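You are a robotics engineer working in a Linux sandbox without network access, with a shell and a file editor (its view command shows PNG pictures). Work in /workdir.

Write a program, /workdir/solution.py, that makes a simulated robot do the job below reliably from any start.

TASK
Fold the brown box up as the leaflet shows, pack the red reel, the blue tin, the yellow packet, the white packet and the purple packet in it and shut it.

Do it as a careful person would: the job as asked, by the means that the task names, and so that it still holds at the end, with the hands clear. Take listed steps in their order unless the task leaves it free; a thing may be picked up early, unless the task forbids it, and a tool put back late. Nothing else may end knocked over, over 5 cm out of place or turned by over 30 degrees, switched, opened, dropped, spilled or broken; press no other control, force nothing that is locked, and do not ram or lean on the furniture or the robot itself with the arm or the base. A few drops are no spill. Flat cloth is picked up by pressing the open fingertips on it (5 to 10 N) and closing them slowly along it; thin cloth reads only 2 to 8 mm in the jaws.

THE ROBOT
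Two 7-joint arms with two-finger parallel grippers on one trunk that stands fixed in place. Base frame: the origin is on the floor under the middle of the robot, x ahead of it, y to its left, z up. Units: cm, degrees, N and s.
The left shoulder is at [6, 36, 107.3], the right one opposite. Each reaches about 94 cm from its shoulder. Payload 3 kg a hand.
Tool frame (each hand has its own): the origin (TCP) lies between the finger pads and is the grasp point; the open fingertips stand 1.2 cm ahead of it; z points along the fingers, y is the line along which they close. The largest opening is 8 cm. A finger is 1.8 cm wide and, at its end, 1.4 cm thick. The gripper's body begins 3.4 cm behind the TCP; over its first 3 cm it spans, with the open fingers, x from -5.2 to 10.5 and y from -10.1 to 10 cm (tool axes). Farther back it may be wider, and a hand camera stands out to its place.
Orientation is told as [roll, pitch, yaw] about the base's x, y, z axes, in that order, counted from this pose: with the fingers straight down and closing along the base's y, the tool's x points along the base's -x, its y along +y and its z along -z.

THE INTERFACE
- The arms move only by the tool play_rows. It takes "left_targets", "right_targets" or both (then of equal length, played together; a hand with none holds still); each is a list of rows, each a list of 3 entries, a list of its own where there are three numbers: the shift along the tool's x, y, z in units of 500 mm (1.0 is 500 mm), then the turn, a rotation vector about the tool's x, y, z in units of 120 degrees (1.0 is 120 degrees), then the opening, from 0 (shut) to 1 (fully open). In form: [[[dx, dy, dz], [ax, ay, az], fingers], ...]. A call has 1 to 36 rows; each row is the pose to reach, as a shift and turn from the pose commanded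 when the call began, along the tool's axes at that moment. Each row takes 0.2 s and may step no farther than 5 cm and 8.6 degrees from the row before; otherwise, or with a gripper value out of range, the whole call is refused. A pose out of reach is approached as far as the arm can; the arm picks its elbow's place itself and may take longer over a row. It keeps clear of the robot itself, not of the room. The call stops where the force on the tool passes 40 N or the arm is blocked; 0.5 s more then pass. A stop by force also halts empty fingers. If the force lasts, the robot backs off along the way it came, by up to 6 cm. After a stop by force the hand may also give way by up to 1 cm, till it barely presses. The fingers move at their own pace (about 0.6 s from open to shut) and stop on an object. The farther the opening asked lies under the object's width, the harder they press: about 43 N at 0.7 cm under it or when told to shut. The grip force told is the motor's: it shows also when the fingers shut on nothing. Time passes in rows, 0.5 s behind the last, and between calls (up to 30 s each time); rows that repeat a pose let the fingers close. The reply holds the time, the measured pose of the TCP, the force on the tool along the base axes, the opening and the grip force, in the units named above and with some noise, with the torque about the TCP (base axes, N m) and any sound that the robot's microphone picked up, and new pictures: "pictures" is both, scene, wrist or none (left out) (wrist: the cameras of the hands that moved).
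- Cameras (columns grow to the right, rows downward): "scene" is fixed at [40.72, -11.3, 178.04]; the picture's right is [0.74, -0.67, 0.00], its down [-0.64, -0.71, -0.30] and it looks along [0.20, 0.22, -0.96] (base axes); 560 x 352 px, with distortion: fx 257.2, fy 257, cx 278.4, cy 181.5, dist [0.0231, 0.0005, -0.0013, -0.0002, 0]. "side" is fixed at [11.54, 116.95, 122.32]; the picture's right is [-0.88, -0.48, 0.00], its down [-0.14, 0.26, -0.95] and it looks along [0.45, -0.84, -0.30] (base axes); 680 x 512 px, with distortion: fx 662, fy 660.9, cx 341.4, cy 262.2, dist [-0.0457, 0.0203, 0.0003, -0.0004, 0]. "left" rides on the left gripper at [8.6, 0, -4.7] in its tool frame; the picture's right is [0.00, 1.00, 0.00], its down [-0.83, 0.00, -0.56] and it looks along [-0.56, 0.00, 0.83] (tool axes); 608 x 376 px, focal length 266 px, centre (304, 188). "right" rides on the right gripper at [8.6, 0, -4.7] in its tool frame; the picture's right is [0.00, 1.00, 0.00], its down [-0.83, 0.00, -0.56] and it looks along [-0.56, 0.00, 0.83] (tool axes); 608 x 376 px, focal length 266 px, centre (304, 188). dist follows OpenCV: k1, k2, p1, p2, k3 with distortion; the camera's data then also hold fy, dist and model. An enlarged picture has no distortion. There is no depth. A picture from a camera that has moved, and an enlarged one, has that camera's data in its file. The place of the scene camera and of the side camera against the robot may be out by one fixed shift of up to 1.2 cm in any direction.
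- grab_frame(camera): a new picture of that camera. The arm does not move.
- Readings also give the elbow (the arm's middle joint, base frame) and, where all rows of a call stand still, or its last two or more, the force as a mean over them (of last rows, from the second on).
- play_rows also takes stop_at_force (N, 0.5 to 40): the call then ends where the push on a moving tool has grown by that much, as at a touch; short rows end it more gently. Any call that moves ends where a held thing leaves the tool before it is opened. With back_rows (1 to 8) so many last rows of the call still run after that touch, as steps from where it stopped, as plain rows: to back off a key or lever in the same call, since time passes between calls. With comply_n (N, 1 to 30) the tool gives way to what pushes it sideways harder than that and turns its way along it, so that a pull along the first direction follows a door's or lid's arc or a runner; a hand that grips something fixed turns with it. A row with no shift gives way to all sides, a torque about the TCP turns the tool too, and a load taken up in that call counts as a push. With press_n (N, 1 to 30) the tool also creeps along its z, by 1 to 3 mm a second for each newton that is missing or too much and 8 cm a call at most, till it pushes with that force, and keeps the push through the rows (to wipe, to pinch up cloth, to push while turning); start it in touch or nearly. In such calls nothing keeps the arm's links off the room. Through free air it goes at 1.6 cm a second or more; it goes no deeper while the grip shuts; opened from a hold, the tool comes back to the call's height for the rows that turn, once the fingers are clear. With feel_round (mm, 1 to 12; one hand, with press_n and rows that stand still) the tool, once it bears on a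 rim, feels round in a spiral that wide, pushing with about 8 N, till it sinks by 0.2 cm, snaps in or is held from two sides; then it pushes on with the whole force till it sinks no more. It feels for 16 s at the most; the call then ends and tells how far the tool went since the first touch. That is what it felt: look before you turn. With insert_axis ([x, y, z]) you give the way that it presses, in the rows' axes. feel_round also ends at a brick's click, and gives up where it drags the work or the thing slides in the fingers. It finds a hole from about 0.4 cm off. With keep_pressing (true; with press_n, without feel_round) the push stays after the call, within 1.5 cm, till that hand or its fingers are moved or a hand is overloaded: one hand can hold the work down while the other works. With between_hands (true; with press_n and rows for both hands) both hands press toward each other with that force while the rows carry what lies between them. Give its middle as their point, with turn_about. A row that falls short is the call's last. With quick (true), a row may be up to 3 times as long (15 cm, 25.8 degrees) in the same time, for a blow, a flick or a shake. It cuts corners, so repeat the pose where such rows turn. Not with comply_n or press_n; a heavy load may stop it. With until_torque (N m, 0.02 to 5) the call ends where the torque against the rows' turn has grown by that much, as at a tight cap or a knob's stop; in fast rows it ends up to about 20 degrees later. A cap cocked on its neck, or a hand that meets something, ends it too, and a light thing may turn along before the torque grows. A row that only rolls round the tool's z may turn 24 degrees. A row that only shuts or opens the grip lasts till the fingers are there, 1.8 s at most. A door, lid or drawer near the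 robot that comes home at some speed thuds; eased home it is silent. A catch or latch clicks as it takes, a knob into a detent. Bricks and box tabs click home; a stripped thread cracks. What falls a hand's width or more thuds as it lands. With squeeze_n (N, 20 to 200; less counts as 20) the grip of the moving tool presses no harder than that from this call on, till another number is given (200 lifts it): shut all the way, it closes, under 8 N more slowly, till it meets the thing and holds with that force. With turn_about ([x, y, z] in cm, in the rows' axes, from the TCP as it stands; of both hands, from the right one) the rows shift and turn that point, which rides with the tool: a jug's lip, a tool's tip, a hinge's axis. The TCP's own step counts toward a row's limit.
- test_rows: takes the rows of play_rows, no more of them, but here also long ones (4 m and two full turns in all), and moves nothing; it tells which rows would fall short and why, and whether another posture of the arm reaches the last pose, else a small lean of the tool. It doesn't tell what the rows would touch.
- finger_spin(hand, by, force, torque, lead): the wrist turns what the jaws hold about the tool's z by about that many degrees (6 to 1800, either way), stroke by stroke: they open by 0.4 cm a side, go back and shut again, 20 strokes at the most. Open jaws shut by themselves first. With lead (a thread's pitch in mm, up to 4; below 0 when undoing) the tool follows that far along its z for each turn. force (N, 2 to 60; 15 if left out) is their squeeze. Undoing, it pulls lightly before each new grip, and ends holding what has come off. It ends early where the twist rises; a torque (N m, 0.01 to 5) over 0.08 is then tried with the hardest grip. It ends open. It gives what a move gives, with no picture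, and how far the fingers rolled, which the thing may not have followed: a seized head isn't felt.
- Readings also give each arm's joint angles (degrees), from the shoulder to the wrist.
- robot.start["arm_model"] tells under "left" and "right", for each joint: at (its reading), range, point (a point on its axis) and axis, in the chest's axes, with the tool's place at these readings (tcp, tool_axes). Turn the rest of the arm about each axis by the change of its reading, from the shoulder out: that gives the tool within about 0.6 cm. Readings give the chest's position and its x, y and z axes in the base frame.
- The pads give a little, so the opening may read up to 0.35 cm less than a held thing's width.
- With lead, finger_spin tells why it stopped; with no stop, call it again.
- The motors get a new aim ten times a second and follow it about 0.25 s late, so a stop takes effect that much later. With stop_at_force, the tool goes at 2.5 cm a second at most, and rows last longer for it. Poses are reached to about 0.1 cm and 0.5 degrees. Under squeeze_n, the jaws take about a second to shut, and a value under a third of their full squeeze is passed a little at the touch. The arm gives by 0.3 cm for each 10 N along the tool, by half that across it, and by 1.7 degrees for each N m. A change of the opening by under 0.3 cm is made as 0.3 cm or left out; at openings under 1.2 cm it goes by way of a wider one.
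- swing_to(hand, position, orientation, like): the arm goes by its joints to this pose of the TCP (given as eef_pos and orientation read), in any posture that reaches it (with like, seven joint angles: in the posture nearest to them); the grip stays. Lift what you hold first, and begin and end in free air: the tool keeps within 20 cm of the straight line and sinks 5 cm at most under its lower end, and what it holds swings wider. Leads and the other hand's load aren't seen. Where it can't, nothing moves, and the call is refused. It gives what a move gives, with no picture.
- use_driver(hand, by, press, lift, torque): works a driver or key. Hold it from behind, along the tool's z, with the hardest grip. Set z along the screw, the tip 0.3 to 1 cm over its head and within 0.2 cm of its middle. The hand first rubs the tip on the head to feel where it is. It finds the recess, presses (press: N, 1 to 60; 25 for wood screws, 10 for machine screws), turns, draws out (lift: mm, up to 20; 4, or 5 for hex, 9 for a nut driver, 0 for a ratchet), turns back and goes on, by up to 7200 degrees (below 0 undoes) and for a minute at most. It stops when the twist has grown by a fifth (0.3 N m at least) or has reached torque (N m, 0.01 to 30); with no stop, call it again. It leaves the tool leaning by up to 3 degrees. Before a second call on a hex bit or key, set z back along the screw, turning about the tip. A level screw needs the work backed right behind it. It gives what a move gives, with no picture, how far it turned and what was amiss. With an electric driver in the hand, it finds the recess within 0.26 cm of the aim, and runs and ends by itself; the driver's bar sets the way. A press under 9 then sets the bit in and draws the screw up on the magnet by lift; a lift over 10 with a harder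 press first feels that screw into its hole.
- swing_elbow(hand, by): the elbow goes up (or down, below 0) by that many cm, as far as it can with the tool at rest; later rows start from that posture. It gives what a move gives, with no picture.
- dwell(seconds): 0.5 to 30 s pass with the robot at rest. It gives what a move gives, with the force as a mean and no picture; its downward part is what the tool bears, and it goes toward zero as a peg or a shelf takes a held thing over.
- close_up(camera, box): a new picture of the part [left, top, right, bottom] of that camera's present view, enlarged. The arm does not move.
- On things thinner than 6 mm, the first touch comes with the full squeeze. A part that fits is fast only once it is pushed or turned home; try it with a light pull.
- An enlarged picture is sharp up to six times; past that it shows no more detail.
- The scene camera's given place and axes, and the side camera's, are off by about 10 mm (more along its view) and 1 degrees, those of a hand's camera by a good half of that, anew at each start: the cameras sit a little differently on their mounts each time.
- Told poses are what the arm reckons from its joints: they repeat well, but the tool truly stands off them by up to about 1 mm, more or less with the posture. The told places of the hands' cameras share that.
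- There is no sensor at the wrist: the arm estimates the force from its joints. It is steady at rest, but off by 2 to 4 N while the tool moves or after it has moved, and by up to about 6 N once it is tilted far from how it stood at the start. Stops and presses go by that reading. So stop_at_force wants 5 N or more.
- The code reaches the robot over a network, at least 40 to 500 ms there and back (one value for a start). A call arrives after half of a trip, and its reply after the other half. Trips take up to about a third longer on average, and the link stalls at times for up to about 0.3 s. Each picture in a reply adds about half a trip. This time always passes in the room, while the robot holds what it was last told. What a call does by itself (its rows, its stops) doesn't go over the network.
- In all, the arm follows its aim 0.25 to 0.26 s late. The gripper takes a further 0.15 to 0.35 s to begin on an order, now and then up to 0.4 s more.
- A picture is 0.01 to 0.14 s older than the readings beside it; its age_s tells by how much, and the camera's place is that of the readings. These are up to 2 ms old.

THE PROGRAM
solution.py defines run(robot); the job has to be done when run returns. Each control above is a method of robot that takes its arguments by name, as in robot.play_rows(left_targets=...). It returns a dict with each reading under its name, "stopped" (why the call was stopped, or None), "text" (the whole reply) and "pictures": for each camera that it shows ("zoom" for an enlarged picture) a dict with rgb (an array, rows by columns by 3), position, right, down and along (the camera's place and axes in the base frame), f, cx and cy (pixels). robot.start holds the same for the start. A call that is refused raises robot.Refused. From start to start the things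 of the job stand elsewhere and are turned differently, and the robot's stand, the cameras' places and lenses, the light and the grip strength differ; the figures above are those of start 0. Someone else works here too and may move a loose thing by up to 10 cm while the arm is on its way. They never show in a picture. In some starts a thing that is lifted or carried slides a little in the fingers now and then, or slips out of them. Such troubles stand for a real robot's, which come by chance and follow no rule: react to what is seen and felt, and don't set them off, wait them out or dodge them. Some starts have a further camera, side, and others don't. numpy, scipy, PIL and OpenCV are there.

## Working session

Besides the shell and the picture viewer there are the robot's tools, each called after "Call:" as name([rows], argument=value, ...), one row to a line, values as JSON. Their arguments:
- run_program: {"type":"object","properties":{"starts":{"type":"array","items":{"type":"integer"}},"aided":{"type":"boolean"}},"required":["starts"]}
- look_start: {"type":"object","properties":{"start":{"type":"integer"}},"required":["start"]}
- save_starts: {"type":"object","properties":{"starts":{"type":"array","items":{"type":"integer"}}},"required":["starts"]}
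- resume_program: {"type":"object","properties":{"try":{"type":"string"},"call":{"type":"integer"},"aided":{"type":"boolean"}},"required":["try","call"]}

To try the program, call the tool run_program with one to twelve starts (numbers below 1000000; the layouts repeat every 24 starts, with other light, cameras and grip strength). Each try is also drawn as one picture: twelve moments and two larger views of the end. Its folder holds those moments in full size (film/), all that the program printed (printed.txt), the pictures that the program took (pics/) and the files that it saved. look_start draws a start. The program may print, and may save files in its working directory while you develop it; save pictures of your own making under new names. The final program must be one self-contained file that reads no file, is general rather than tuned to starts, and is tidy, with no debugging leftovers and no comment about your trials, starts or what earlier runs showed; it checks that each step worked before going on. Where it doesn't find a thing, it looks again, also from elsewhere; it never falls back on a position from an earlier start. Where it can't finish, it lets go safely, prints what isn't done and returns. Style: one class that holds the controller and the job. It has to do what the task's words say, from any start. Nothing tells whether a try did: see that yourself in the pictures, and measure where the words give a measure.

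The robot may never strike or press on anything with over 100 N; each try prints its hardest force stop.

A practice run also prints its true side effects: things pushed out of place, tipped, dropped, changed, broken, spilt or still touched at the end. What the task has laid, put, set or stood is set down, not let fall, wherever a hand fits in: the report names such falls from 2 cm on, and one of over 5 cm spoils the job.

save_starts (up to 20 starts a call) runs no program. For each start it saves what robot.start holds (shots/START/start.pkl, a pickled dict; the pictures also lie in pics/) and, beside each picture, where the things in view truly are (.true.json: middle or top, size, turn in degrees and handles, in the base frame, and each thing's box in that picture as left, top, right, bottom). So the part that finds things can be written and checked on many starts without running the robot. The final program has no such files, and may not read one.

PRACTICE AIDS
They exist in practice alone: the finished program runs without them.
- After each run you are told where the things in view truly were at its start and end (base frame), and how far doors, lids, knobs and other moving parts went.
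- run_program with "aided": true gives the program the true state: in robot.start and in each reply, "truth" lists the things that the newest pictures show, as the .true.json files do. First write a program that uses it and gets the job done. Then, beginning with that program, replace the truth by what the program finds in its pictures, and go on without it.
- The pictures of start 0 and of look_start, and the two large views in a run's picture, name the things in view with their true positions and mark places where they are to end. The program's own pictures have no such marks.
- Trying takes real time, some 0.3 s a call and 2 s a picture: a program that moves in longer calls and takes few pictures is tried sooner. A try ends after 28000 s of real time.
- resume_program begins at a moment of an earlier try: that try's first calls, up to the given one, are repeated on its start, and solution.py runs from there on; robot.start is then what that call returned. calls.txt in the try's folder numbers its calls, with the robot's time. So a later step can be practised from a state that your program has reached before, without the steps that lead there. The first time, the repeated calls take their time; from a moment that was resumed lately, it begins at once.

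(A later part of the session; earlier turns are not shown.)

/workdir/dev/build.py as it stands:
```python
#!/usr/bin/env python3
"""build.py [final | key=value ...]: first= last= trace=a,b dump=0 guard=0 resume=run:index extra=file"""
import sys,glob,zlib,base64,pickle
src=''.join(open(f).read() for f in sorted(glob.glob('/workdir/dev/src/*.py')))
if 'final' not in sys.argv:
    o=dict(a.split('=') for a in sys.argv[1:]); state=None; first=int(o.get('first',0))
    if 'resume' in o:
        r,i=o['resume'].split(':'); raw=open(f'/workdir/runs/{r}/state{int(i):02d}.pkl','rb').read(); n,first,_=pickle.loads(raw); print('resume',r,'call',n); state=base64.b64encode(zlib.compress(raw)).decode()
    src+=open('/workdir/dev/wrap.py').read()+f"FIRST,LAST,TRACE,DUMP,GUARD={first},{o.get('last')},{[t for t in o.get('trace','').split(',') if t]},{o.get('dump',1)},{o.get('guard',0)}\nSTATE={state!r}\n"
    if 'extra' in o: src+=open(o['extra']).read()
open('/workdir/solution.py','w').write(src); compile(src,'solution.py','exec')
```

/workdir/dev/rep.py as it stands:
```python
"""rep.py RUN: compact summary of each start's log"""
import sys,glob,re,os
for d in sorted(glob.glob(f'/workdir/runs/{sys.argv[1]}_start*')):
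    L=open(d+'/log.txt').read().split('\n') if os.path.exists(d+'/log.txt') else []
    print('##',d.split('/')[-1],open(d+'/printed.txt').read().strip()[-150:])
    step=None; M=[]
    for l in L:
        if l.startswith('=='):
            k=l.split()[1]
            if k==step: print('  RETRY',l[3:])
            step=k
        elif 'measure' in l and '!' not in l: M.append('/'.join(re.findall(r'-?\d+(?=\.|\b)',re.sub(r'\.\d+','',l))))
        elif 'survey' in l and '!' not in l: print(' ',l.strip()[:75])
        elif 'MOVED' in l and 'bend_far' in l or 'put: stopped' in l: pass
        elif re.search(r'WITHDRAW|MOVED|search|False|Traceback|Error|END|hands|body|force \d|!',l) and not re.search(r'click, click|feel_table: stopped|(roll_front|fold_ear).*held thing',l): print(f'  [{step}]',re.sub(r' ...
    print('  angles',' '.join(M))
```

```bash
cd /workdir; for s in 112 115; do echo "#### $s"; sed -n '/== 9 /,/== 14/p' runs/082_start$s/log.txt | grep " look \|==" | cut -c1-230; done; python3 dev/rep.py 082 | grep -v "survey\|force 3" | cut -c1-220
```

```text
#### 112
== 9 fold the back (call 229, t 592)
  #246 t645 look [ 50.94   1.58 178.66] n(264, 0) other(116, 42) [50.9, 1.6, 74.1] 179.0 0 LiFl=1
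== 10 fold the far wing (call 246, t 645)
  #261 t689 look [ 50.15   2.02 180.07] n(442, 40) other(82, 0) [50.1, 0.0, 79.5] -180.0 39 BaWa=39 rBaEa=94
  #277 t739 look [ 50.55   2.15 179.45] n(382, 38) other(82, 0) [50.5, 0.2, 79.4] 179.0 38 BaWa=38 lBaEa=94 lLiWi=24 rLiWi=1
  #291 t782 look [ 50.57   2.13 179.3 ] n(382, 38) other(78, 0) [50.5, 0.2, 79.4] 179.0 38 lLiWi=96 Li=-0
== 11 fold the near wing (call 291, t 782)
  #306 t830 look [ 50.62   2.17 179.29] n(306, 38) other(78, 0) [50.6, 0.2, 79.4] 179.0 37 rLiWi=95
== 12 fold the flap (call 306, t 830)
  #321 t875 look [ 50.61   2.17 179.51] n(235, 44) other(80, 0) [50.6, 0.2, 79.4] 179.0 37 LiFl=79
== 13 stand the box on its floor (call 321, t 875)
  #325 t881 look [ 50.62   2.17 179.49] n(247, 38) other(79, 0) [50.6, 0.2, 79.4] 179.0 37 
  #339 t925 look [ 50.28   1.86 180.29] n(229, 0) other(108, 44) [50.2, 1.9, 74.1] -180.0 0 InWa=92 Li=-1 WaTo=87
== 14 pack the red reel (call 339, t 925)
#### 115
== 9 fold the back (call 256, t 613)
  #273 t664 look [ 51.09   1.88 179.5 ] n(268, 0) other(95, 42) [51.1, 1.9, 74.1] 179.0 0 LiFl=1
== 10 fold the far wing (call 273, t 664)
  #288 t706 look [ 50.19   1.74 179.93] n(388, 40) other(70, 0) [50.2, -0.2, 79.5] 180.0 39 BaWa=39 lBaEa=95 rBaEa=95
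  #304 t755 look [ 50.58   1.92 179.31] n(403, 38) other(68, 0) [50.6, 0.0, 79.5] 179.0 38 BaWa=38 lLiWi=24 rLiWi=1
  #318 t795 look [ 50.6    1.9  179.19] n(396, 38) other(70, 0) [50.6, 0.0, 79.5] 179.0 38 lLiWi=98 Li=-0
== 11 fold the near wing (call 318, t 795)
  #333 t843 look [ 50.64   1.94 179.15] n(328, 38) other(69, 0) [50.6, 0.0, 79.4] 179.0 38 rLiWi=95
== 12 fold the flap (call 333, t 843)
  #348 t886 look [ 50.66   2.01 179.23] n(252, 38) other(66, 0) [50.7, 0.0, 79.4] 179.0 38 LiFl=78
== 13 stand the box on its floor (call 348, t 886)
  #352 t891 look [ 50.66   2.01 179.23] n(248, 38) other(61, 0) [50.7, 0.0, 79.4] 179.0 38 
  #366 t933 look [ 50.31   1.86 180.28] n(221, 0) other(87, 32) [50.3, 1.8, 74.1] -180.0 0 InWa=91 WaTo=88
== 14 pack the red reel (call 366, t 933)
## 082_start112 The box is folded, packed and shut.
  [1] #28 ! clear_table/lay_out/stow/slide: stopped in row 6 (right hand): passed its limit at 40 N
  [1] #31 WITHDRAW a hand was stopped ['clear_table', 'lay_out', 'stow', 'slide', 'go', 'move']
  RETRY 1 lay the blank out (call 36, t 78)
  [10] #253 MOVED brown box [50.9, 1.5, 74.2] -> [50.1, -0.3, 79.9] in lay_out/rock
  [13] #331 MOVED brown box [50.6, 0.2, 79.4] -> [50.2, 1.9, 74.2] in stand_up/lay_out/rock
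  [21] END call 481 t 1295
  angles 84/85 80 84/84 84/83 92 88 92/89 40 96/95 96/95 80/78 92/91 72/88 92/91 76/87
## 082_start113 The box is folded, packed and shut.
  [10] #236 MOVED brown box [50.9, 1.1, 74.2] -> [50.0, -0.4, 79.9] in lay_out/rock
  [13] #314 MOVED brown box [50.5, 0.3, 79.5] -> [50.2, 2.0, 74.2] in stand_up/lay_out/rock
  [21] END call 466 t 1217
  angles 84/85 84 84/85 84/84 92 92 92/89 40 96/96 96/94 76/78 92/90 72/88 88/92 76/87
## 082_start114 The box is folded, packed and shut.
  [10] #268 MOVED brown box [50.4, 1.8, 74.2] -> [50.3, -0.4, 79.9] in lay_out/rock
  [13] #346 MOVED brown box [50.8, 0.2, 79.4] -> [50.3, 2.0, 74.1] in stand_up/lay_out/rock
  [21] END call 497 t 1245
  angles 84/85 84 84/82 84/85 88 96 96/89 40 96/96 96/94 72/78 92/91 72/88 92/92 72/87
## 082_start115 The box is folded, packed and shut.
  [5] #126 MOVED brown box [51.5, 0.9, 74.7] -> [54.0, -0.8, 74.4] in fold_ear
  [5] #126 ! fold_ear: stopped in row 3 (left hand): passed its limit at 42 N
  [5] #129 WITHDRAW a hand was stopped ['attempt', 'f', 'fold', 'fold_ear', 'go', 'move']
  RETRY 5 fold the near front ear (call 134, t 321)
  [8] #226 ! roll_front/latch_front: stopped in row 2 (left hand): passed its limit at 46 N
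  [10] #280 MOVED brown box [51.1, 1.7, 74.2] -> [50.2, -0.5, 79.9] in lay_out/rock
  [13] #358 MOVED brown box [50.7, 0.0, 79.4] -> [50.3, 1.8, 74.2] in stand_up/lay_out/rock
  [21] END call 509 t 1291
  angles 88/85 80 84/81 8/10 84/81 92 96 92/89 40 100/97 112/95 76/78 88/91 72/88 92/91 76/87
```

View /workdir/runs/082_start112/film.png

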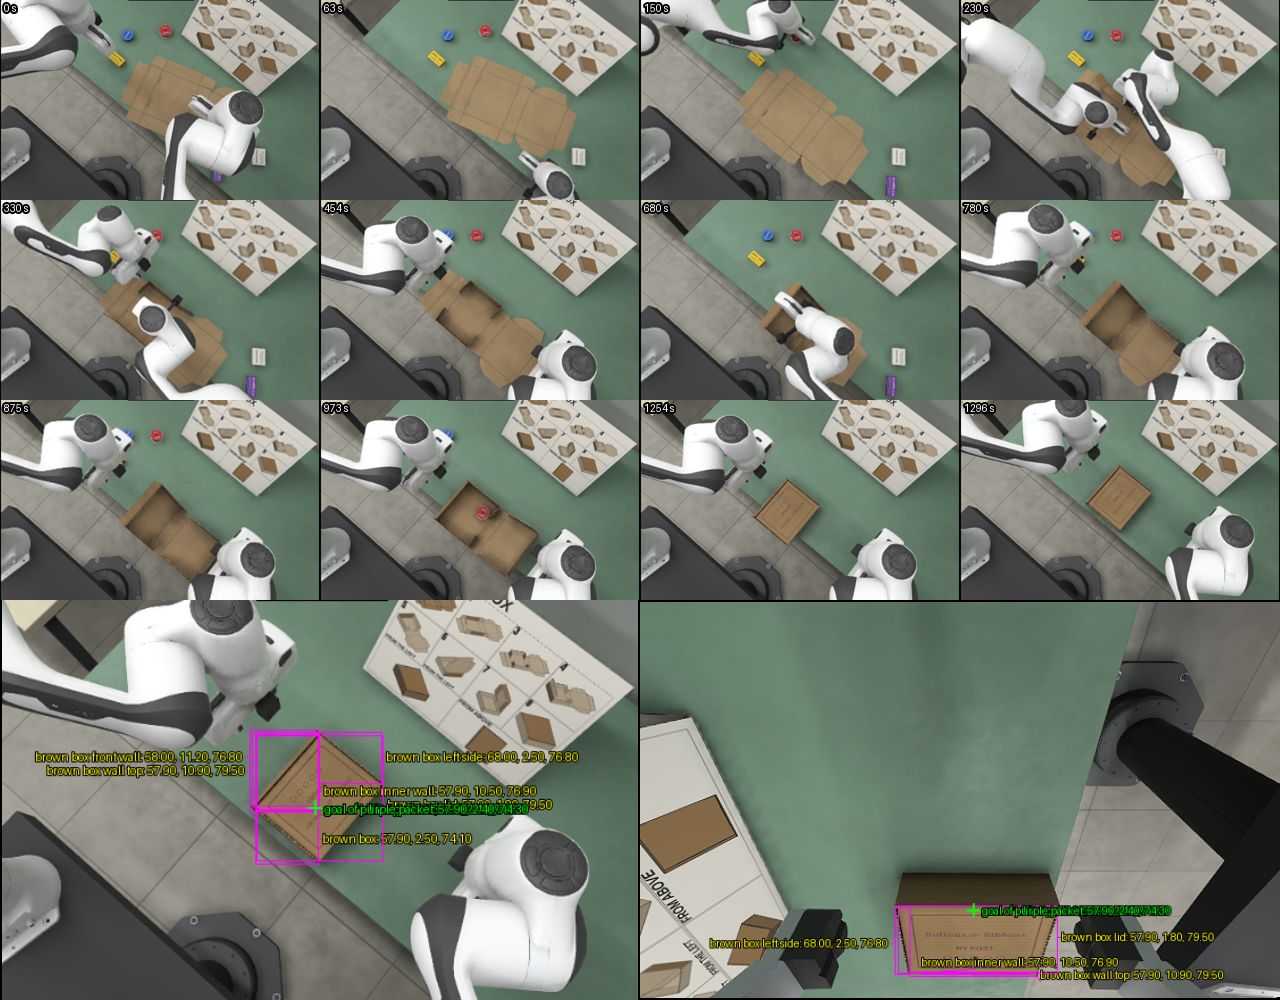

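```bash
cd /workdir && cp -r dev/src dev/src082 && python3 dev/build.py final && cp solution.py dev/good082.py && cat dev/tr.sh; W=190 dev/tr.sh 082_start115 5 1 22; echo; W=190 dev/tr.sh 082_start112 1 1 18
```

```text
#!/bin/bash
# tr.sh run_start step [nth try] [max lines] [grep -v pattern]
awk -v s="$2" -v k="${3:-1}" '/^==/{on=($2==s && ++n==k)} on' /workdir/runs/$1/trace.txt | grep -v "${5:-look}" | sed -E 's/^(#[0-9]+) t[0-9]+ [a-z_\/]*\/([a-z_]+:)/\1 \2/; s/stopped in row/stop/; s/changed by as much as was asked/touch/; s/-0([, ])/0\1/g' | cut -c1-${W:-190} | head -${4:-30}
== 5 fold the near front ear
#121 t293 travel:326 L(15.0,-11.8,10.9) F1,0,1 w1.6 e29 R(-0.0,6.9,10.7) F-2,0,1 w7.8 e34 
#122 t295 travel:333 L(15.0,-11.8,7.9) F1,-1,1 w1.6 e25 R(-0.0,7.0,1.0) F-1,-1,-1 w7.8 e37 
#123 t298 fold_ear:1122 R(-0.0,7.0,0.5) F3,5,20 w7.8 e37 
#124 t299 fold_ear:1123 L(15.0,-11.8,3.3) F0,0,2 w1.6 e24 
#125 t302 fold_ear:1124 L(9.2,-9.7,3.5) F15,-34,7 w4.2 e30 B51.5,0.9,74.7,177,3 BaWa=4 FrWa=-14 InWa=3 rFrEa=28 rSi=119 WaTo=8
#126 t304 fold_ear:1126 L(8.6,-9.6,3.6) F1,-2,-1 w3.3 e29 B54.0,-0.8,74.4,168,2 BaWa=2 FrWa=-1 InWa=1 rFrEa=10 rSi=87 WaTo=0 ! stop 3 (left hand): passed its limit at 42 N 
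#130 grip:1444 L(8.8,-9.5,3.6) F0,-2,0 w6.3 e30 B54.4,-1.0,74.2,167,0 rSi=85
#131 lift:1445 L(8.7,-9.6,10.9) F0,0,-1 w6.3 e37 B54.5,-1.0,74.2,166,0 
#132 grip:1444 R(-0.6,7.5,0.7) F-2,-1,-1 w8.0 e36 
#133 lift:1445 R(-0.6,7.5,10.9) F-2,0,-1 w8.0 e34 
#134 t321 park:727 L(3.4,-55.8,27.1) F0,1,2 w7.9 e32 R(1.8,60.1,27.1) F-2,-1,0 w8.0 e22 

== 1 lay the blank out
#23 park:727 L(-2.8,-60.9,27.0) F1,2,-1 w8.0 e38 
#24 travel:326 R(18.6,28.2,8.9) F0,1,-2 w0.0 e17 
#26 slide:994 R(18.8,28.3,8.9) F0,-1,-2 w0.0 e17 
#27 slide:995 R(18.8,28.3,3.0) F0,0,0 w0.0 e19 
#28 slide:997 R(18.8,28.4,1.9) F1,1,-2 w0.0 e19  ! stop 6 (right hand): passed its limit at 40 N 
#32 grip:1444 L(-2.8,-60.8,27.0) F1,1,0 w8.0 e37 
#33 lift:1445 L(-2.7,-60.8,27.0) F1,1,-1 w8.0 e37 
#34 grip:1444 R(18.8,28.3,1.9) F0,0,-1 w3.0 e19 
#35 lift:1445 R(18.8,28.4,10.8) F-1,2,-2 w3.0 e16 
#36 t78 park:727 L(-2.8,-60.8,27.0) F0,0,0 w8.0 e38 R(28.5,50.9,27.0) F1,1,-1 w8.0 e33 
```

```bash
cd /workdir && cat dev/src/10_head.py dev/src/20_motion.py
```

```text
"""Folds the mailer box, packs five small things into it and shuts it.

Lengths are in cm and angles in degrees. The box frame has its origin on the table under the
middle of the box's floor, +y toward the lid and +x toward the robot once the blank is laid out.
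A pose is a tuple (TCP position, tool axes, opening) in the base frame; None in a waypoint keeps
that entry as it is.
"""
from contextlib import suppress
from functools import partial

import cv2
import numpy as np
from scipy import ndimage
from scipy.optimize import least_squares
from scipy.spatial.transform import Rotation

X, Y, Z = np.eye(3)
DOWN = np.diag([-1.0, 1.0, -1.0])
HANDS = {"left": 1, "right": -1}

# Points of the tool: between the fingertips, their edge away from the camera, and toward it.
TIP, TOE, HEEL = (0, 0, 1.2), (-0.9, 0, 1.2), (0.9, 0, 1.2)
FINGER = 1.18

# Colours as (log red/green, log blue/green): the table's own, the others relative to it.
TABLE = (-0.18, -0.2)
CARD = (0.38, -0.12)

# Things to pack: colour, length, width, height, round.
ITEMS = {
    "yellow packet": ((0.37, -1.0), 7.0, 3.8, 1.8, False),
    "purple packet": ((0.48, 0.65), 7.8, 3.4, 1.8, False),
    "white packet": ((0.21, 0.13), 6.4, 5.0, 1.7, False),
    "red reel": ((1.0, 0.15), 5.2, 5.2, 1.9, True),
    "blue tin": ((-0.1, 0.55), 5.3, 5.3, 1.9, True),
}

# For each thing: where it is lowered into the box, along which axis the fingers close on it
# there, and how far it is then shifted aside to leave room for the fingers round the next one.
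SLOTS = {
    "red reel": ((-4.2, 4.5), X, 0),
    "blue tin": ((4.2, 4.5), X, 0),
    "yellow packet": ((5.1, -2.8), X, 0),
    "white packet": ((0, -1.7), Y, 1.2),
    "purple packet": ((-5.3, -2.8), X, 0),
}

THICK = 0.3
MIDDLE = (0, 7.4, 0)
# The working place of the box: its floor's middle lies this far in from the edge, at this y.
INSET, LATERAL = 4.0, 2.0
CELL = 0.25
# The length of a row that ends in a touch.
PRESSING = 0.18
# The least score at which a thing counts as seen. In a wide search, much else looks white.
SEEN, SEEN_WHITE = 0.33, 0.56


def vec(*values):
    return np.array(values, float)


def unit(v):
    return np.asarray(v, float) / np.linalg.norm(v)


def sin(angle):
    return np.sin(np.radians(angle))


def cos(angle):
    return np.cos(np.radians(angle))


def wrap(angle, period=360):
    return (angle + period / 2) % period - period / 2


def heading(v):
    return np.degrees(np.arctan2(v[1], v[0]))


def level(angle):
    return vec(cos(angle), sin(angle), 0)


def raised(out, angle):
    """The level direction `out`, swung up by an angle."""
    return cos(angle) * out + sin(angle) * Z


def sweep(start, end, step=8):
    return np.linspace(start, end, int(abs(end - start) / step) + 2)[1:]


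def turn(axis, angle):
    return Rotation.from_rotvec(unit(axis) * angle, degrees=True).as_matrix()


def aim(camera, lean=0, toward=None):
    """Tool axes with the fingers down, the camera on the given side and the wrist leaning."""
    x = unit(camera)
    upright = np.column_stack([x, np.cross(x, Z), -Z])
    return turn(np.cross(Z, x if toward is None else toward), lean) @ upright


def attitude(hand, axes):
    """Tool axes as (lean about x, lean about y, yaw), the yaw within that hand's range."""
    axis = np.cross(Z, -axes[:, 2])
    size = max(np.linalg.norm(axis), 1e-9)
    lean = axis / size * np.degrees(np.arctan2(size, -axes[2, 2]))
    upright = Rotation.from_rotvec(-lean, degrees=True).as_matrix() @ axes @ DOWN
    middle = -75 * HANDS[hand]
    return vec(*lean[:2], middle + wrap(heading(upright[:, 0]) - middle))


def blend(hand, start, end, share):
    """The pose part of the way between two poses."""
    first, last = attitude(hand, start[1]), attitude(hand, end[1])
    *lean, yaw = first + share * (last - first)
    axes = Rotation.from_rotvec([*lean, 0], degrees=True).as_matrix() @ turn(Z, yaw) @ DOWN
    return start[0] + share * (end[0] - start[0]), axes, start[2] + share * (end[2] - start[2])


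def largest(mask):
    """The largest connected part of a mask."""
    labels, _ = ndimage.label(mask)
    return mask & (labels == np.bincount(labels[mask], minlength=1).argmax())


def blank_panels():
    """The blank's panels as name: (parent, hinge point, direction from the hinge, outline)."""
    def across(*rows):
        return [(x, y) for x, y in rows] + [(-x, y) for x, y in rows[::-1]]

    panels = {
        "floor": (None, (0, 8.65), -Y, across((10.15, -8.65), (10.15, 8.65))),
        "front": ("floor", (0, -8.65), -Y, across((10.3, -8.65), (10.3, -13.96))),
        "rim": ("front", (0, -13.96), -Y, across((9.9, -13.96), (9.9, -14.63))),
        "inner": ("rim", (0, -14.63), -Y, across((9.9, -14.63), (9.55, -19.7))),
        "back": ("floor", (0, 8.65), Y, across((10.15, 8.65), (10.15, 13.95))),
        "lid": ("back", (0, 13.95), Y, across((9.75, 13.95), (9.75, 30.25))),
        "flap": ("lid", (0, 30.25), Y, across((9.25, 30.25), (8.05, 34.8))),
    }
    side = [(10.15, -8.35), (15.45, -8.35), (15.45, 8.35), (10.15, 8.35)]
    ear = [(10.45, 8.31), (15.25, 8.31), (15.25, 12.4), (14.25, 14.25), (10.45, 14.25)]
    tab = [(4.0, -19.7), (7.2, -19.7), (7.2, -20.0), (4.0, -20.0)]
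    wing = [(9.75, 14.7), (10.5, 14.85), (11.5, 15.45), (12.4, 16.4), (13.4, 18.0),
            (14.2, 19.6), (14.2, 27.95), (9.75, 29.65)]
    for end, sx in (("near", 1), ("far", -1)):
        panels[f"{end} side"] = ("floor", (10.15 * sx, 0), sx * X, np.array(side) * (sx, 1))
        panels[f"{end} tab"] = ("inner", (0, -19.7), -Y, np.array(tab) * (sx, 1))
        panels[f"{end} wing"] = ("lid", (9.7 * sx, 0), sx * X, np.array(wing) * (sx, 1))
        for wall, sy in (("front", -1), ("back", 1)):
            panels[f"{end} {wall} ear"] = (f"{end} side", (0, 8.31 * sy), sy * Y,
                                           np.array(ear) * (sx, sy))
    return panels


PANELS = blank_panels()


def solids(angles):
    """The corners of each panel in the box frame, with its hinges at the given angles."""
    frames, corners = {}, {}
    for name, (parent, hinge, out, outline) in PANELS.items():
        axes, origin = frames.get(parent, (np.eye(3), np.zeros(3)))
        if angles.get(name):
            pivot = vec(*hinge, THICK / 2)
            fold = turn(np.cross(out, Z), angles[name])
            axes, origin = axes @ fold, origin + axes @ (pivot - fold @ pivot)
        frames[name] = axes, origin
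        flat = np.array([(x, y, z) for z in (0, THICK) for x, y in outline])
        corners[name] = flat @ axes.T + origin
    return corners


class BoxPacker:
    """The controller and the job."""

    def __init__(self, robot):
        self.robot = robot
        self.reading = robot.start
        self.arms = robot.start["arm_model"]
        self.clicked = False
        self.carrying = None
        self.goal = {hand: (*self.measured(hand), robot.start[f"{hand}_width"]) for hand in HANDS}
        self.mounts = {camera: np.zeros(6) for camera in ("scene", *HANDS)}
        self.tints = {camera: vec(*TABLE) for camera in self.mounts}
        self.table = None
        self.edge = None
        self.ground = None
        self.leaflet = None
        self.box = None
        self.angles = {}
        self.unfinished = None
        self.items = {}

    # ---------------------------------------------------------------- frames

    def box_axes(self):
        return turn(Z, self.box[2])

    def to_base(self, points, box=None):
        x, y, yaw = self.box if box is None else box
        return np.asarray(points) @ turn(Z, yaw).T + (x, y, self.table)

    def to_box(self, points):
        return (np.asarray(points) - (*self.box[:2], self.table)) @ self.box_axes()

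    def overhang(self, y):
        """The x of the table's edge in the box frame, at that y."""
        return (self.edge - self.box[0] + y * sin(self.box[2])) / cos(self.box[2])

    def pose(self, point, axes, opening=None, at=TIP):
        """The pose that puts the tool's point `at` on a point of the box frame."""
        return self.to_base(np.asarray(point) - axes @ at), self.box_axes() @ axes, opening

    def measured(self, hand):
        angles = Rotation.from_euler("xyz", self.reading[f"{hand}_orientation"], degrees=True)
        return vec(*self.reading[f"{hand}_eef_pos"]), angles.as_matrix() @ DOWN

    # ---------------------------------------------------------------- moving

    def call(self, control, **arguments):
        reply = getattr(self.robot, control)(**arguments)
        self.reading = {**self.reading, **reply}
        self.clicked |= "click" in reply["text"]
        return reply

    def wait(self, seconds):
        self.call("dwell", seconds=seconds)

    def plan_rows(self, paths, step):
        """Splits the hands' waypoints into rows, which slow down toward the last waypoint."""
        now, rows = {hand: self.goal[hand] for hand in paths}, []
        count = max(map(len, paths.values()))
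        for index in range(count):
            aims = {hand: tuple(old if new is None else new
                                for new, old in zip(path[min(index, len(path) - 1)], now[hand]))
                    for hand, path in paths.items()}
            way = max(np.linalg.norm(aims[h][0] - now[h][0]) for h in paths)
            twist = max(np.linalg.norm(attitude(h, aims[h][1]) - attitude(h, now[h][1]))
                        for h in paths)
            parts = max(1, int(np.ceil(max(way / step, twist / 7.5) - 1e-6)))
            tail = [0.0]
            if index == count - 1 and way / parts > 1:
                for stride in (0.25, 0.55, 1.0, 1.6, 2.4):
                    if stride < way / parts and tail[-1] * way + stride < way - 0.3:
                        tail.append(tail[-1] + stride / way)
            steady = np.linspace(0, 1 - tail[-1], int(np.ceil(parts * (1 - tail[-1]))) + 1)
            for share in (*steady[1:-1], *(1 - np.array(tail[::-1]))):
                rows.append({hand: blend(hand, now[hand], aims[hand], share) for hand in paths})
            now = aims
        return rows

    def take_stand(self, *hands):
        """Counts further moves from where the hands really are."""
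        for hand in hands:
            self.goal[hand] = (*self.measured(hand), self.goal[hand][2])

    def relative(self, hand, pose):
        """A pose as a row of play_rows."""
        position, axes, _ = self.goal[hand]
        twist = Rotation.from_matrix(axes.T @ pose[1]).as_rotvec(degrees=True)
        return [((pose[0] - position) @ axes / 50).tolist(), (twist / 120).tolist(),
                float(np.clip(pose[2] / 8, 0, 1))]

    def move(self, paths, step=3.0, hold=0, partly=False, **options):
        """Takes the hands through their waypoints together, and tells if it ended early.

        It may do so at a touch that was asked for, or with `partly` at the end of the arm's reach.
        """
        rows = self.plan_rows(paths, step)
        rows += rows[-1:] * hold
        for first in range(0, len(rows), 36):
            batch = rows[first:first + 36]
            targets = {f"{hand}_targets": [self.relative(hand, row[hand]) for row in batch]
                       for hand in paths}
            reply = self.call("play_rows", **targets, **options)
            self.goal.update(batch[-1])
            short = "out of reach" in reply["text"] or "robot's body" in reply["text"]
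            if not (short or reply["stopped"]):
                continue
            self.take_stand(*(HANDS if "commanded pose" in reply["text"] else paths))
            if "held thing" in reply["text"] and not short:
                if self.carrying:
                    self.carrying = None
                    raise RuntimeError("the thing slipped out of the fingers")
                for hand in paths:
                    self.goal[hand] = (*self.measured(hand), reply[f"{hand}_width"])
                return self.move({hand: [rows[-1][hand]] for hand in paths}, step, hold, **options)
            if not (partly if short else "stop_at_force" in options):
                raise RuntimeError("a pose is out of reach" if short else "a hand was stopped")
            return True
        return False

    def go(self, hand, *poses, **options):
        return self.move({hand: poses}, **options)

    def grip(self, hand, opening, **options):
        self.go(hand, (None, None, opening), hold=4, **options)

    def above(self, pose, height=12):
        """The pose, lifted so that its TCP is at least that high over the table."""
        return vec(*pose[0][:2], max(pose[0][2], self.table + height)), pose[1], pose[2]

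    def lift(self, *hands, height=12, step=3.0):
        self.move({hand: [self.above(self.goal[hand], height)] for hand in hands}, step)

    def travel(self, height=12, **poses):
        """Takes the hands up, round by their own sides, and down to the poses."""
        paths = {}
        for hand, pose in poses.items():
            far = np.linalg.norm((pose[0] - self.goal[hand][0])[:2]) > 8
            clear = max(height, 26 * (far and self.angles.get("back", 0) % 90 > 0))
            start, end = self.above(self.goal[hand], clear), self.above(pose, clear)
            middle, side = blend(hand, start, end, 0.5), HANDS[hand]
            if np.linalg.norm(attitude(hand, start[1]) - attitude(hand, end[1])) > 40:
                middle[0][1] += side * np.clip(17 - side * (middle[0][1] - self.box[1]), 0, 13)
            paths[hand] = [start, middle, end]
        for hand in poses:
            if self.elbow_angle(hand, self.reading[f"{hand}_joint angles"]) < -10:
                self.move({each: path[:1] for each, path in paths.items()})
                self.spread_elbow(hand)
        short = self.move(paths, step=4, partly=True)
        for hand in poses:
            if short:
                self.swing(hand, paths[hand][-1])
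            else:
                self.spread_elbow(hand)
        if short or any(pose[0][2] < self.goal[hand][0][2] - 0.1 for hand, pose in poses.items()):
            self.move({hand: [pose] for hand, pose in poses.items()})

    # ---------------------------------------------------------------- the arms' posture

    def shoulder(self, hand):
        return np.add(self.reading["chest position"], self.arms[hand]["point"][0])

    def linkage(self, hand, joints):
        """The TCP, the tool's axes and the joints' places at the given joint angles."""
        arm = self.arms[hand]
        axes, origin, points = np.eye(3), vec(*self.reading["chest position"]), []
        for axis, point, change in zip(arm["axis"], np.array(arm["point"]),
                                       np.subtract(joints, arm["at"])):
            points.append(axes @ point + origin)
            bend = turn(axis, change)
            axes, origin = axes @ bend, origin + axes @ (point - bend @ point)
        return axes @ arm["tcp"] + origin, axes @ np.transpose(arm["tool_axes"]), points

    def elbow_angle(self, hand, joints):
        """How far the elbow is swung outward from straight up."""
        _, shoulder, _, elbow, wrist, *_ = self.linkage(hand, joints)[2]
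        along, upper = unit(wrist - shoulder), elbow - shoulder
        left = unit(np.cross(Z, along))
        return HANDS[hand] * heading((upper @ np.cross(along, left), upper @ left))

    def posture(self, hand, pose):
        """Joint angles for a pose, with the elbow outward and so clear of the other arm.

        The shoulder has two ways to one posture. The one that reaches farther forward is taken,
        unless the tool would stray far on the way to it.
        """
        joints = self.reading[f"{hand}_joint angles"]
        low, high = np.transpose(self.arms[hand]["range"])
        line = np.linspace(self.measured(hand)[0], pose[0], 7)

        def misses(trial):
            tcp, tool, _ = self.linkage(hand, trial)
            twist = Rotation.from_matrix(tool @ pose[1].T).as_rotvec(degrees=True)
            return [*(tcp - pose[0]), *(twist / 2), (self.elbow_angle(hand, trial) - 30) / 10]

        def straying(target):
            way = [self.linkage(hand, trial)[0] for trial in np.linspace(joints, target, 7)]
            return np.linalg.norm(way - line, axis=1).max()

        def solve(seed, lowest):
            return least_squares(misses, np.clip(seed, lowest + 6, high - 6),
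                                 bounds=(lowest + 5, high - 5), max_nfev=40)

        forward = solve([-80, 35, 90, joints[3], -45, *joints[5:]], low * (np.arange(7) != 1))
        return min(forward, solve(joints, low),
                   key=lambda option: (option.cost > 1, max(straying(option.x), 18))).x

    def swing(self, hand, pose):
        orientation = Rotation.from_matrix(pose[1] @ DOWN).as_euler("xyz", degrees=True)
        self.call("swing_to", hand=hand, position=pose[0].tolist(),
                  orientation=orientation.tolist(), like=self.posture(hand, pose).tolist())
        self.take_stand(hand)

    def spread_elbow(self, hand):
        joints = self.reading[f"{hand}_joint angles"]
        if not (12 < self.elbow_angle(hand, joints) < 55 and joints[1] > 0):
            with suppress(self.robot.Refused):
                self.swing(hand, self.goal[hand])
```

```bash
cd /workdir && ls runs | tr '\n' ' ' | cut -c1-3000; echo; for r in 073 075 076 078 079 080 081 082; do python3 dev/rep.py $r 2>/dev/null | grep "^##\| ! " | awk '/^##/{n=$2; c++; next} {print n, $0} END{print "starts:", c}' | cut -c1-150; done
```

```text
003_start0 004_start0 005_start0 006_start0 007_start0 008_start0 009_start0 010_start0 011_start0 012_start18 013_start18 014_start18 015_start18 016_start18 017_start18 018_start18 019_start18 020_start18 021_start18 022_start18 023_start18 024_start18 025_start18 026_start18 027_start18 028_start18 029_start18 030_start18 031_start18 032_start18 033_start18 034_start18 035_start18 036_start18 037_start18 038_start18 039_start18 040_start18 041_start18 042_start18 043_start18 044_start18 045_start12 045_start22 045_start4 045_start7 045_start8 045_start9 046_start22 046_start4 046_start9 047_start18 047_start9 048_start18 049_start18 050_start18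 051_start18 052_start18 052_start9 053_start18 054_start18 054_start9 055_start9 056_start9 057_start9 058_start9 059_start9 060_start9 061_start9 062_start9 063_start9 064_start9 065_start9 066_start0 066_start13 066_start16 066_start22 066_start4 066_start7 067_start25 067_start26 067_start27 067_start29 067_start30 067_start32 067_start34 067_start35 068_start29 069_start29 070_start29 071_start25 071_start27 071_start29 071_start32 072_start27 073_start26 073_start28 073_start30 073_start31 073_start33 073_start34 074_start26 075_start36 075_start37 075_start38 075_start39 075_start40 075_start41 076_start42 076_start43 076_start44 076_start45 076_start46 076_start47 077_start48 077_start49 077_start51 077_start53 077_start56 077_start59 078_start60 078_start61 078_start62 078_start63 078_start64 079_start61 079_start62 079_start65 079_start66 080_start100 080_start101 080_start102 080_start103 080_start104 080_start105 080_start106 080_start107 080_start108 080_start109 081_start110 081_start111 082_start112 082_start113 082_start114 082_start115 

073_start26   [3] #99 ! fold_side/crease: stopped in row 4 (right hand): passed its limit at 40 N
073_start26   [18] #475 ! shut: stopped in row 9 (right hand): passed its limit at 41 N
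073_start26   [18] #495 ! shut: stopped in row 2 (right hand): passed its limit at 50 N
073_start26   [18] #514 ! shut: stopped in row 9 (right hand): passed its limit at 42 N
073_start28   [14] #336 ! pack/pick: stopped in row 4 (right hand): changed by as much as was asked
073_start31   [1] #50 ! clear_table/lay_out/drag: stopped in row 13 (right hand): passed its limit at 40 N
073_start31   [2] #129 ! fold_side/crease: stopped in row 2 (left hand): passed its limit at 40 N
073_start31   [8] #251 ! roll_front/latch_front: stopped in row 6 (left hand): passed its limit at 42 N
073_start33   [3] #119 ! fold_side/crease: stopped in row 2 (right hand): passed its limit at 40 N
073_start34   [3] #98 ! fold_side/crease: stopped in row 4 (right hand): passed its limit at 42 N
073_start34   [5] #151 ! fold_ear: stopped in row 12 (right hand): passed its limit at 40 N
starts: 6
075_start36   [2] #68 ! fold_side/crease: stopped in row 17 (left hand): passed its limit at 40 N
075_start37   [2] #104 ! fold_side/crease: stopped in row 18 (left hand): passed its limit at 40 N
075_start39   [8] #180 ! roll_front/latch_front: stopped in row 7 (left hand): passed its limit at 67 N
075_start40   [2] #88 ! fold_side/crease: stopped in row 17 (left hand): passed its limit at 40 N
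075_start40   [3] #124 ! fold_side/crease: stopped in row 4 (right hand): passed its limit at 40 N
075_start40   [3] #129 ! withdraw/withdraw/lift: left hand out of reach: row 4 (row 4: the arm would meet the other arm; short by 0.7 cm and 0.0 degre
075_start40   [7] #210 ! fold_ear: stopped in row 5 (left hand): passed its limit at 40 N
075_start40   [8] #257 ! roll_front/latch_front: stopped in row 7 (left hand): passed its limit at 97 N
starts: 6
076_start42   [5] #138 ! fold_ear: stopped in row 3 (left hand): passed its limit at 40 N
076_start43   [16] #371 ! pack/bring/park/spread_elbow/swing: the right wrist leant on something, up to 109 N | stopped (right hand): the arm was bloc
076_start43   [16] #375 ! pack/bring/pick/home_in/travel: the right wrist leant on something, up to 8 N
076_start43   [16] #376 ! pack/bring/pick/home_in/travel: the right wrist leant on something, up to 5 N
076_start43   [16] #382 ! pack/bring/put: the right wrist leant on something, up to 15 N | stopped in row 14 (right hand): the arm was blocked
076_start43   [16] #386 ! pack/withdraw/withdraw: stopped in row 6 (left hand): changed by as much as was asked
076_start45   [3] #106 ! fold_side/crease: stopped in row 4 (right hand): passed its limit at 42 N
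076_start45   [3] #111 ! withdraw/withdraw/lift: left hand out of reach: row 4 (row 4: the arm would meet the other arm; short by 1.0 cm and 0.0 degre
076_start46   [8] #215 ! roll_front/latch_front: stopped in row 2 (left hand): passed its limit at 40 N
076_start47   [3] #109 ! fold_side/crease: stopped in row 4 (right hand): passed its limit at 40 N
076_start47   [3] #114 ! withdraw/withdraw/lift: left hand out of reach: row 4 (row 4: the arm would meet the other arm; short by 0.6 cm and 0.0 degre
starts: 6
078_start60   [None] FAULTS ! purple packet white packet yellow packet {'shut the box': 10}
078_start60   [15] DROP ! yellow packet at [ -2.   -10.38] -> [ -2.  -10.4   7.6] 87.0 0
078_start60   [16] DROP ! purple packet at [-6.64 -2.8 ] -> [-6.7 -2.8  1.2] -93.0 0
078_start60   [16] #410 ! pack/bring/nudge: stopped in row 21 (left hand): changed by as much as was asked
078_start60   [17] DROP ! white packet at [-8.49 -1.7 ] -> [-8.4 -2.1  4.2] -90.0 64
078_start60   [17] #463 ! pack/bring/nudge: stopped in row 3 (left hand): changed by as much as was asked
078_start60   [17] #476 ! pack/bring/nudge: stopped in row 3 (left hand): changed by as much as was asked
078_start60   [17] #489 ! pack/bring/nudge: stopped in row 3 (left hand): changed by as much as was asked
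078_start60   [17] #539 ! pack/bring/nudge: stopped in row 21 (left hand): changed by as much as was asked
078_start60   [17] #552 ! pack/bring/nudge: stopped in row 21 (left hand): changed by as much as was asked
078_start60   [17] #565 ! pack/bring/nudge: stopped in row 21 (left hand): changed by as much as was asked
078_start60   [17] #578 ! pack/bring/nudge: stopped in row 21 (left hand): changed by as much as was asked
078_start60   [17] #591 ! pack/bring/nudge: stopped in row 21 (left hand): changed by as much as was asked
078_start60   [17] #604 ! pack/bring/nudge: stopped in row 21 (left hand): changed by as much as was asked
078_start61   [None] FAULTS ! white packet red reel blue tin {'shut the box': 4}
078_start61   [1] #23 ! clear_table/lay_out/drag/travel: left hand out of reach: row 17 (row 17: joint 1 at its end (1 is at the shoulder); short by 0
078_start61   [1] #28 ! clear_table/lay_out/drag/travel: left hand out of reach: row 3 (row 3: joint 1 at its end (1 is at the shoulder); short by 0.6
078_start61   [1] #33 ! clear_table/lay_out/drag/travel: left hand out of reach: row 3 (row 3: joint 1 at its end (1 is at the shoulder); short by 0.5
078_start61   [1] #38 ! clear_table/lay_out/drag/travel: left hand out of reach: row 3 (row 3: joint 1 at its end (1 is at the shoulder); short by 0.5
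078_start61   [1] #43 ! clear_table/lay_out/drag/travel: left hand out of reach: row 3 (row 3: joint 1 at its end (1 is at the shoulder); short by 0.4
078_start61   [1] #48 ! clear_table/lay_out/drag/travel: left hand out of reach: row 3 (row 3: joint 1 at its end (1 is at the shoulder); short by 0.4
078_start61   [1] #53 ! park: left hand out of reach: row 3 (row 3: joint 1 at its end (1 is at the shoulder); short by 3.2 cm and 0.0 degrees)
078_start62   [None] FAULTS ! yellow packet blue tin purple packet {'shut the box': 9}
078_start62   [1] #36 ! clear_table/lay_out/drag/travel: left hand out of reach: row 17 (row 17: joint 1 at its end (1 is at the shoulder); short by 0
078_start62   [1] #41 ! clear_table/lay_out/drag/travel: left hand out of reach: row 2 (row 2: joint 1 at its end (1 is at the shoulder); short by 0.9
078_start62   [1] #46 ! clear_table/lay_out/drag/travel: left hand out of reach: row 2 (row 2: joint 1 at its end (1 is at the shoulder); short by 0.9
078_start62   [1] #51 ! clear_table/lay_out/drag/travel: left hand out of reach: row 2 (row 2: joint 1 at its end (1 is at the shoulder); short by 0.9
078_start62   [1] #56 ! clear_table/lay_out/drag/travel: left hand out of reach: row 2 (row 2: joint 1 at its end (1 is at the shoulder); short by 1.0
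078_start62   [1] #61 ! clear_table/lay_out/drag/travel: left hand out of reach: row 2 (row 2: joint 1 at its end (1 is at the shoulder); short by 1.0
078_start62   [1] #66 ! park: left hand out of reach: row 2 (row 2: joint 1 at its end (1 is at the shoulder); short by 0.8 cm and 0.0 degrees)
078_start63   [None] FAULTS ! white packet red reel purple packet {'shut the box': 4}
078_start63   [13] DROP ! red reel at [-4.2  -3.78] -> [-3.5 -3.4  1.2] -153.0 0
078_start63   [16] DROP ! purple packet at [-6.45 -2.8 ] -> [-6.5 -2.8  1.2] 100.0 0
078_start63   [16] #440 ! pack/bring/nudge: stopped in row 21 (left hand): changed by as much as was asked
078_start63   [16] #452 ! pack/bring/pick: stopped in row 17 (left hand): changed by as much as was asked
078_start63   [17] DROP ! white packet at [-10.13  -1.7 ] -> [-10.1  -1.7   6.3] -90.0 1
078_start63   [17] #554 ! pack/bring/stow/slide: stopped in row 6 (left hand): passed its limit at 59 N
078_start63   [17] #574 ! pack/bring/stow/slide/home_in/travel: right hand out of reach: row 17 (row 17: the arm is stretched; short by 1.2 cm and 1.0
078_start63   [17] #593 ! pack/bring/stow/slide/home_in/travel: right hand out of reach: row 16 (row 16: the arm is stretched; short by 0.4 cm and 0.0
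078_start63   [17] #612 ! pack/bring/stow/slide/home_in/travel: right hand out of reach: row 16 (row 16: joint 1 at its end (1 is at the shoulder); sh
078_start63   [17] #631 ! pack/bring/stow/slide/home_in/travel: right hand out of reach: row 16 (row 16: the arm is stretched; short by 0.8 cm and 1.0
078_start63   [17] #651 ! pack/bring/stow/slide/home_in/travel: right hand out of reach: row 16 (row 16: the arm is stretched; short by 0.5 cm and 0.0
078_start63   [17] #672 ! pack/bring/stow/slide/home_in/travel: right hand out of reach: row 17 (row 17: the arm is stretched; short by 1.2 cm and 1.0
078_start64   [None] FAULTS ! yellow packet red reel purple packet {'shut the box': 9}
078_start64   [13] DROP ! red reel at [-4.2  -8.14] -> [-4.  -8.2  6.6] 107.0 1
078_start64   [13] #323 ! pack/bring/nudge: stopped in row 2 (left hand): passed its limit at 46 N
starts: 5
079_start61   [None] FAULTS ! white packet blue tin red reel {'shut the box': 4}
079_start61   [8] #226 ! roll_front/latch_front: stopped in row 2 (left hand): passed its limit at 40 N
079_start61   [8] #234 ! roll_front/latch_front/grip: stopped in row 1 (left hand): passed its limit at 41 N
079_start61   [8] #356 ! roll_front/latch_front: stopped in row 2 (left hand): passed its limit at 48 N
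079_start61   [8] #370 ! roll_front/latch_front/grip: stopped in row 1 (left hand): passed its limit at 51 N
079_start61   [8] #403 ! roll_front/latch_front: stopped in row 2 (left hand): passed its limit at 40 N
079_start61   [8] #424 ! roll_front/latch_front: stopped in row 2 (left hand): passed its limit at 40 N
079_start61   [8] #513 ! roll_front/latch_front: stopped in row 2 (left hand): passed its limit at 40 N
079_start61   [8] #554 ! roll_front/latch_front: stopped in row 2 (left hand): passed its limit at 40 N
079_start62   [None] FAULTS ! yellow packet blue tin purple packet {'shut the box': 9}
079_start62   [14] DROP ! blue tin at [-2.   -9.45] -> [ -2.  -12.1   0.9] -45.0 0
079_start62   [15] DROP ! yellow packet at [-2.   -1.76] -> [-2.3 -4.   1.2] -92.0 0
079_start62   [15] #419 ! pack/bring/settle: stopped in row 36 (left hand): changed by as much as was asked
079_start62   [16] DROP ! purple packet at [-10.98  -2.8 ] -> [-13.8  -2.7   0.9] -96.0 0
079_start65   [None] FAULTS ! white packet blue tin purple packet {'shut the box': 10}
079_start65   [14] DROP ! blue tin at [-2.   -5.76] -> [ -1.9 -14.7   0.8] -59.0 180
079_start65   [16] DROP ! purple packet at [-9.57 -2.8 ] -> [-12.6  -2.7   0.8] -81.0 0
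079_start66   [None] FAULTS ! white packet blue tin red reel {'shut the box': 6}
079_start66   [13] DROP ! red reel at [-4.2  -4.26] -> [-4.2 -6.4  2.9] 0.0 90
079_start66   [13] #339 ! pack/bring/settle: stopped in row 22 (left hand): changed by as much as was asked
079_start66   [13] #352 ! pack/bring/settle: stopped in row 36 (left hand): changed by as much as was asked
079_start66   [13] #405 ! pack/bring/settle: stopped in row 36 (left hand): changed by as much as was asked
079_start66   [14] DROP ! blue tin at [-2.   -9.05] -> [ -0.1 -12.1   2.6] 171.0 81
079_start66   [14] #449 ! pack/bring/settle: stopped in row 36 (left hand): changed by as much as was asked
079_start66   [17] DROP ! white packet at [-2.77 -1.7 ] -> [-5.6 -2.1  2.9] 96.0 0
079_start66   [17] #536 ! pack/bring/settle: stopped in row 30 (left hand): changed by as much as was asked
079_start66   [17] #549 ! pack/bring/settle: stopped in row 29 (left hand): changed by as much as was asked
079_start66   [17] #562 ! pack/bring/settle: stopped in row 30 (left hand): changed by as much as was asked
079_start66   [17] #575 ! pack/bring/settle: stopped in row 29 (left hand): changed by as much as was asked
079_start66   [17] #588 ! pack/bring/settle: stopped in row 29 (left hand): changed by as much as was asked
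starts: 4
080_start100   [3] #100 ! fold_side/crease: stopped in row 7 (right hand): passed its limit at 40 N
080_start100   [3] #105 ! withdraw/withdraw/lift: left hand out of reach: row 5 (row 5: the arm would meet the other arm; short by 1.5 cm and 0.0 degr
080_start100   [5] #157 ! fold_ear: stopped in row 12 (left hand): passed its limit at 42 N
080_start100   [9] #275 ! fold_wing/crease/bend_far: stopped in row 14 (right hand): passed its limit at 40 N
080_start100   [17] #463 ! pack/bring/pick: stopped in row 7 (right hand): changed by as much as was asked
080_start101   [8] #187 ! roll_front/latch_front: stopped in row 2 (left hand): passed its limit at 40 N
080_start106   [7] #158 ! fold_ear: stopped in row 4 (left hand): passed its limit at 40 N
080_start108   [3] #85 ! fold_side/crease: stopped in row 29 (right hand): passed its limit at 40 N
starts: 10
081_start110   [3] #101 ! fold_side/crease: stopped in row 7 (right hand): passed its limit at 40 N
081_start110   [3] #106 ! withdraw/withdraw/lift: left hand out of reach: row 3 (row 3: the arm would meet the other arm; short by 0.3 cm and 0.0 degr
081_start110   [8] #219 ! roll_front/latch_front: stopped in row 9 (left hand): passed its limit at 43 N
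081_start110   [11] #370 ! look/look/travel: left hand out of reach: row 3 (row 3: the arm would meet the other arm; short by 2.4 cm and 0.0 degrees)
081_start111   [5] #119 ! fold_ear: stopped in row 10 (right hand): passed its limit at 40 N
081_start111   [8] #222 ! roll_front/latch_front: stopped in row 9 (left hand): passed its limit at 41 N
starts: 2
082_start112   [1] #28 ! clear_table/lay_out/stow/slide: stopped in row 6 (right hand): passed its limit at 40 N
082_start115   [5] #126 ! fold_ear: stopped in row 3 (left hand): passed its limit at 42 N
082_start115   [8] #226 ! roll_front/latch_front: stopped in row 2 (left hand): passed its limit at 46 N
starts: 4
```

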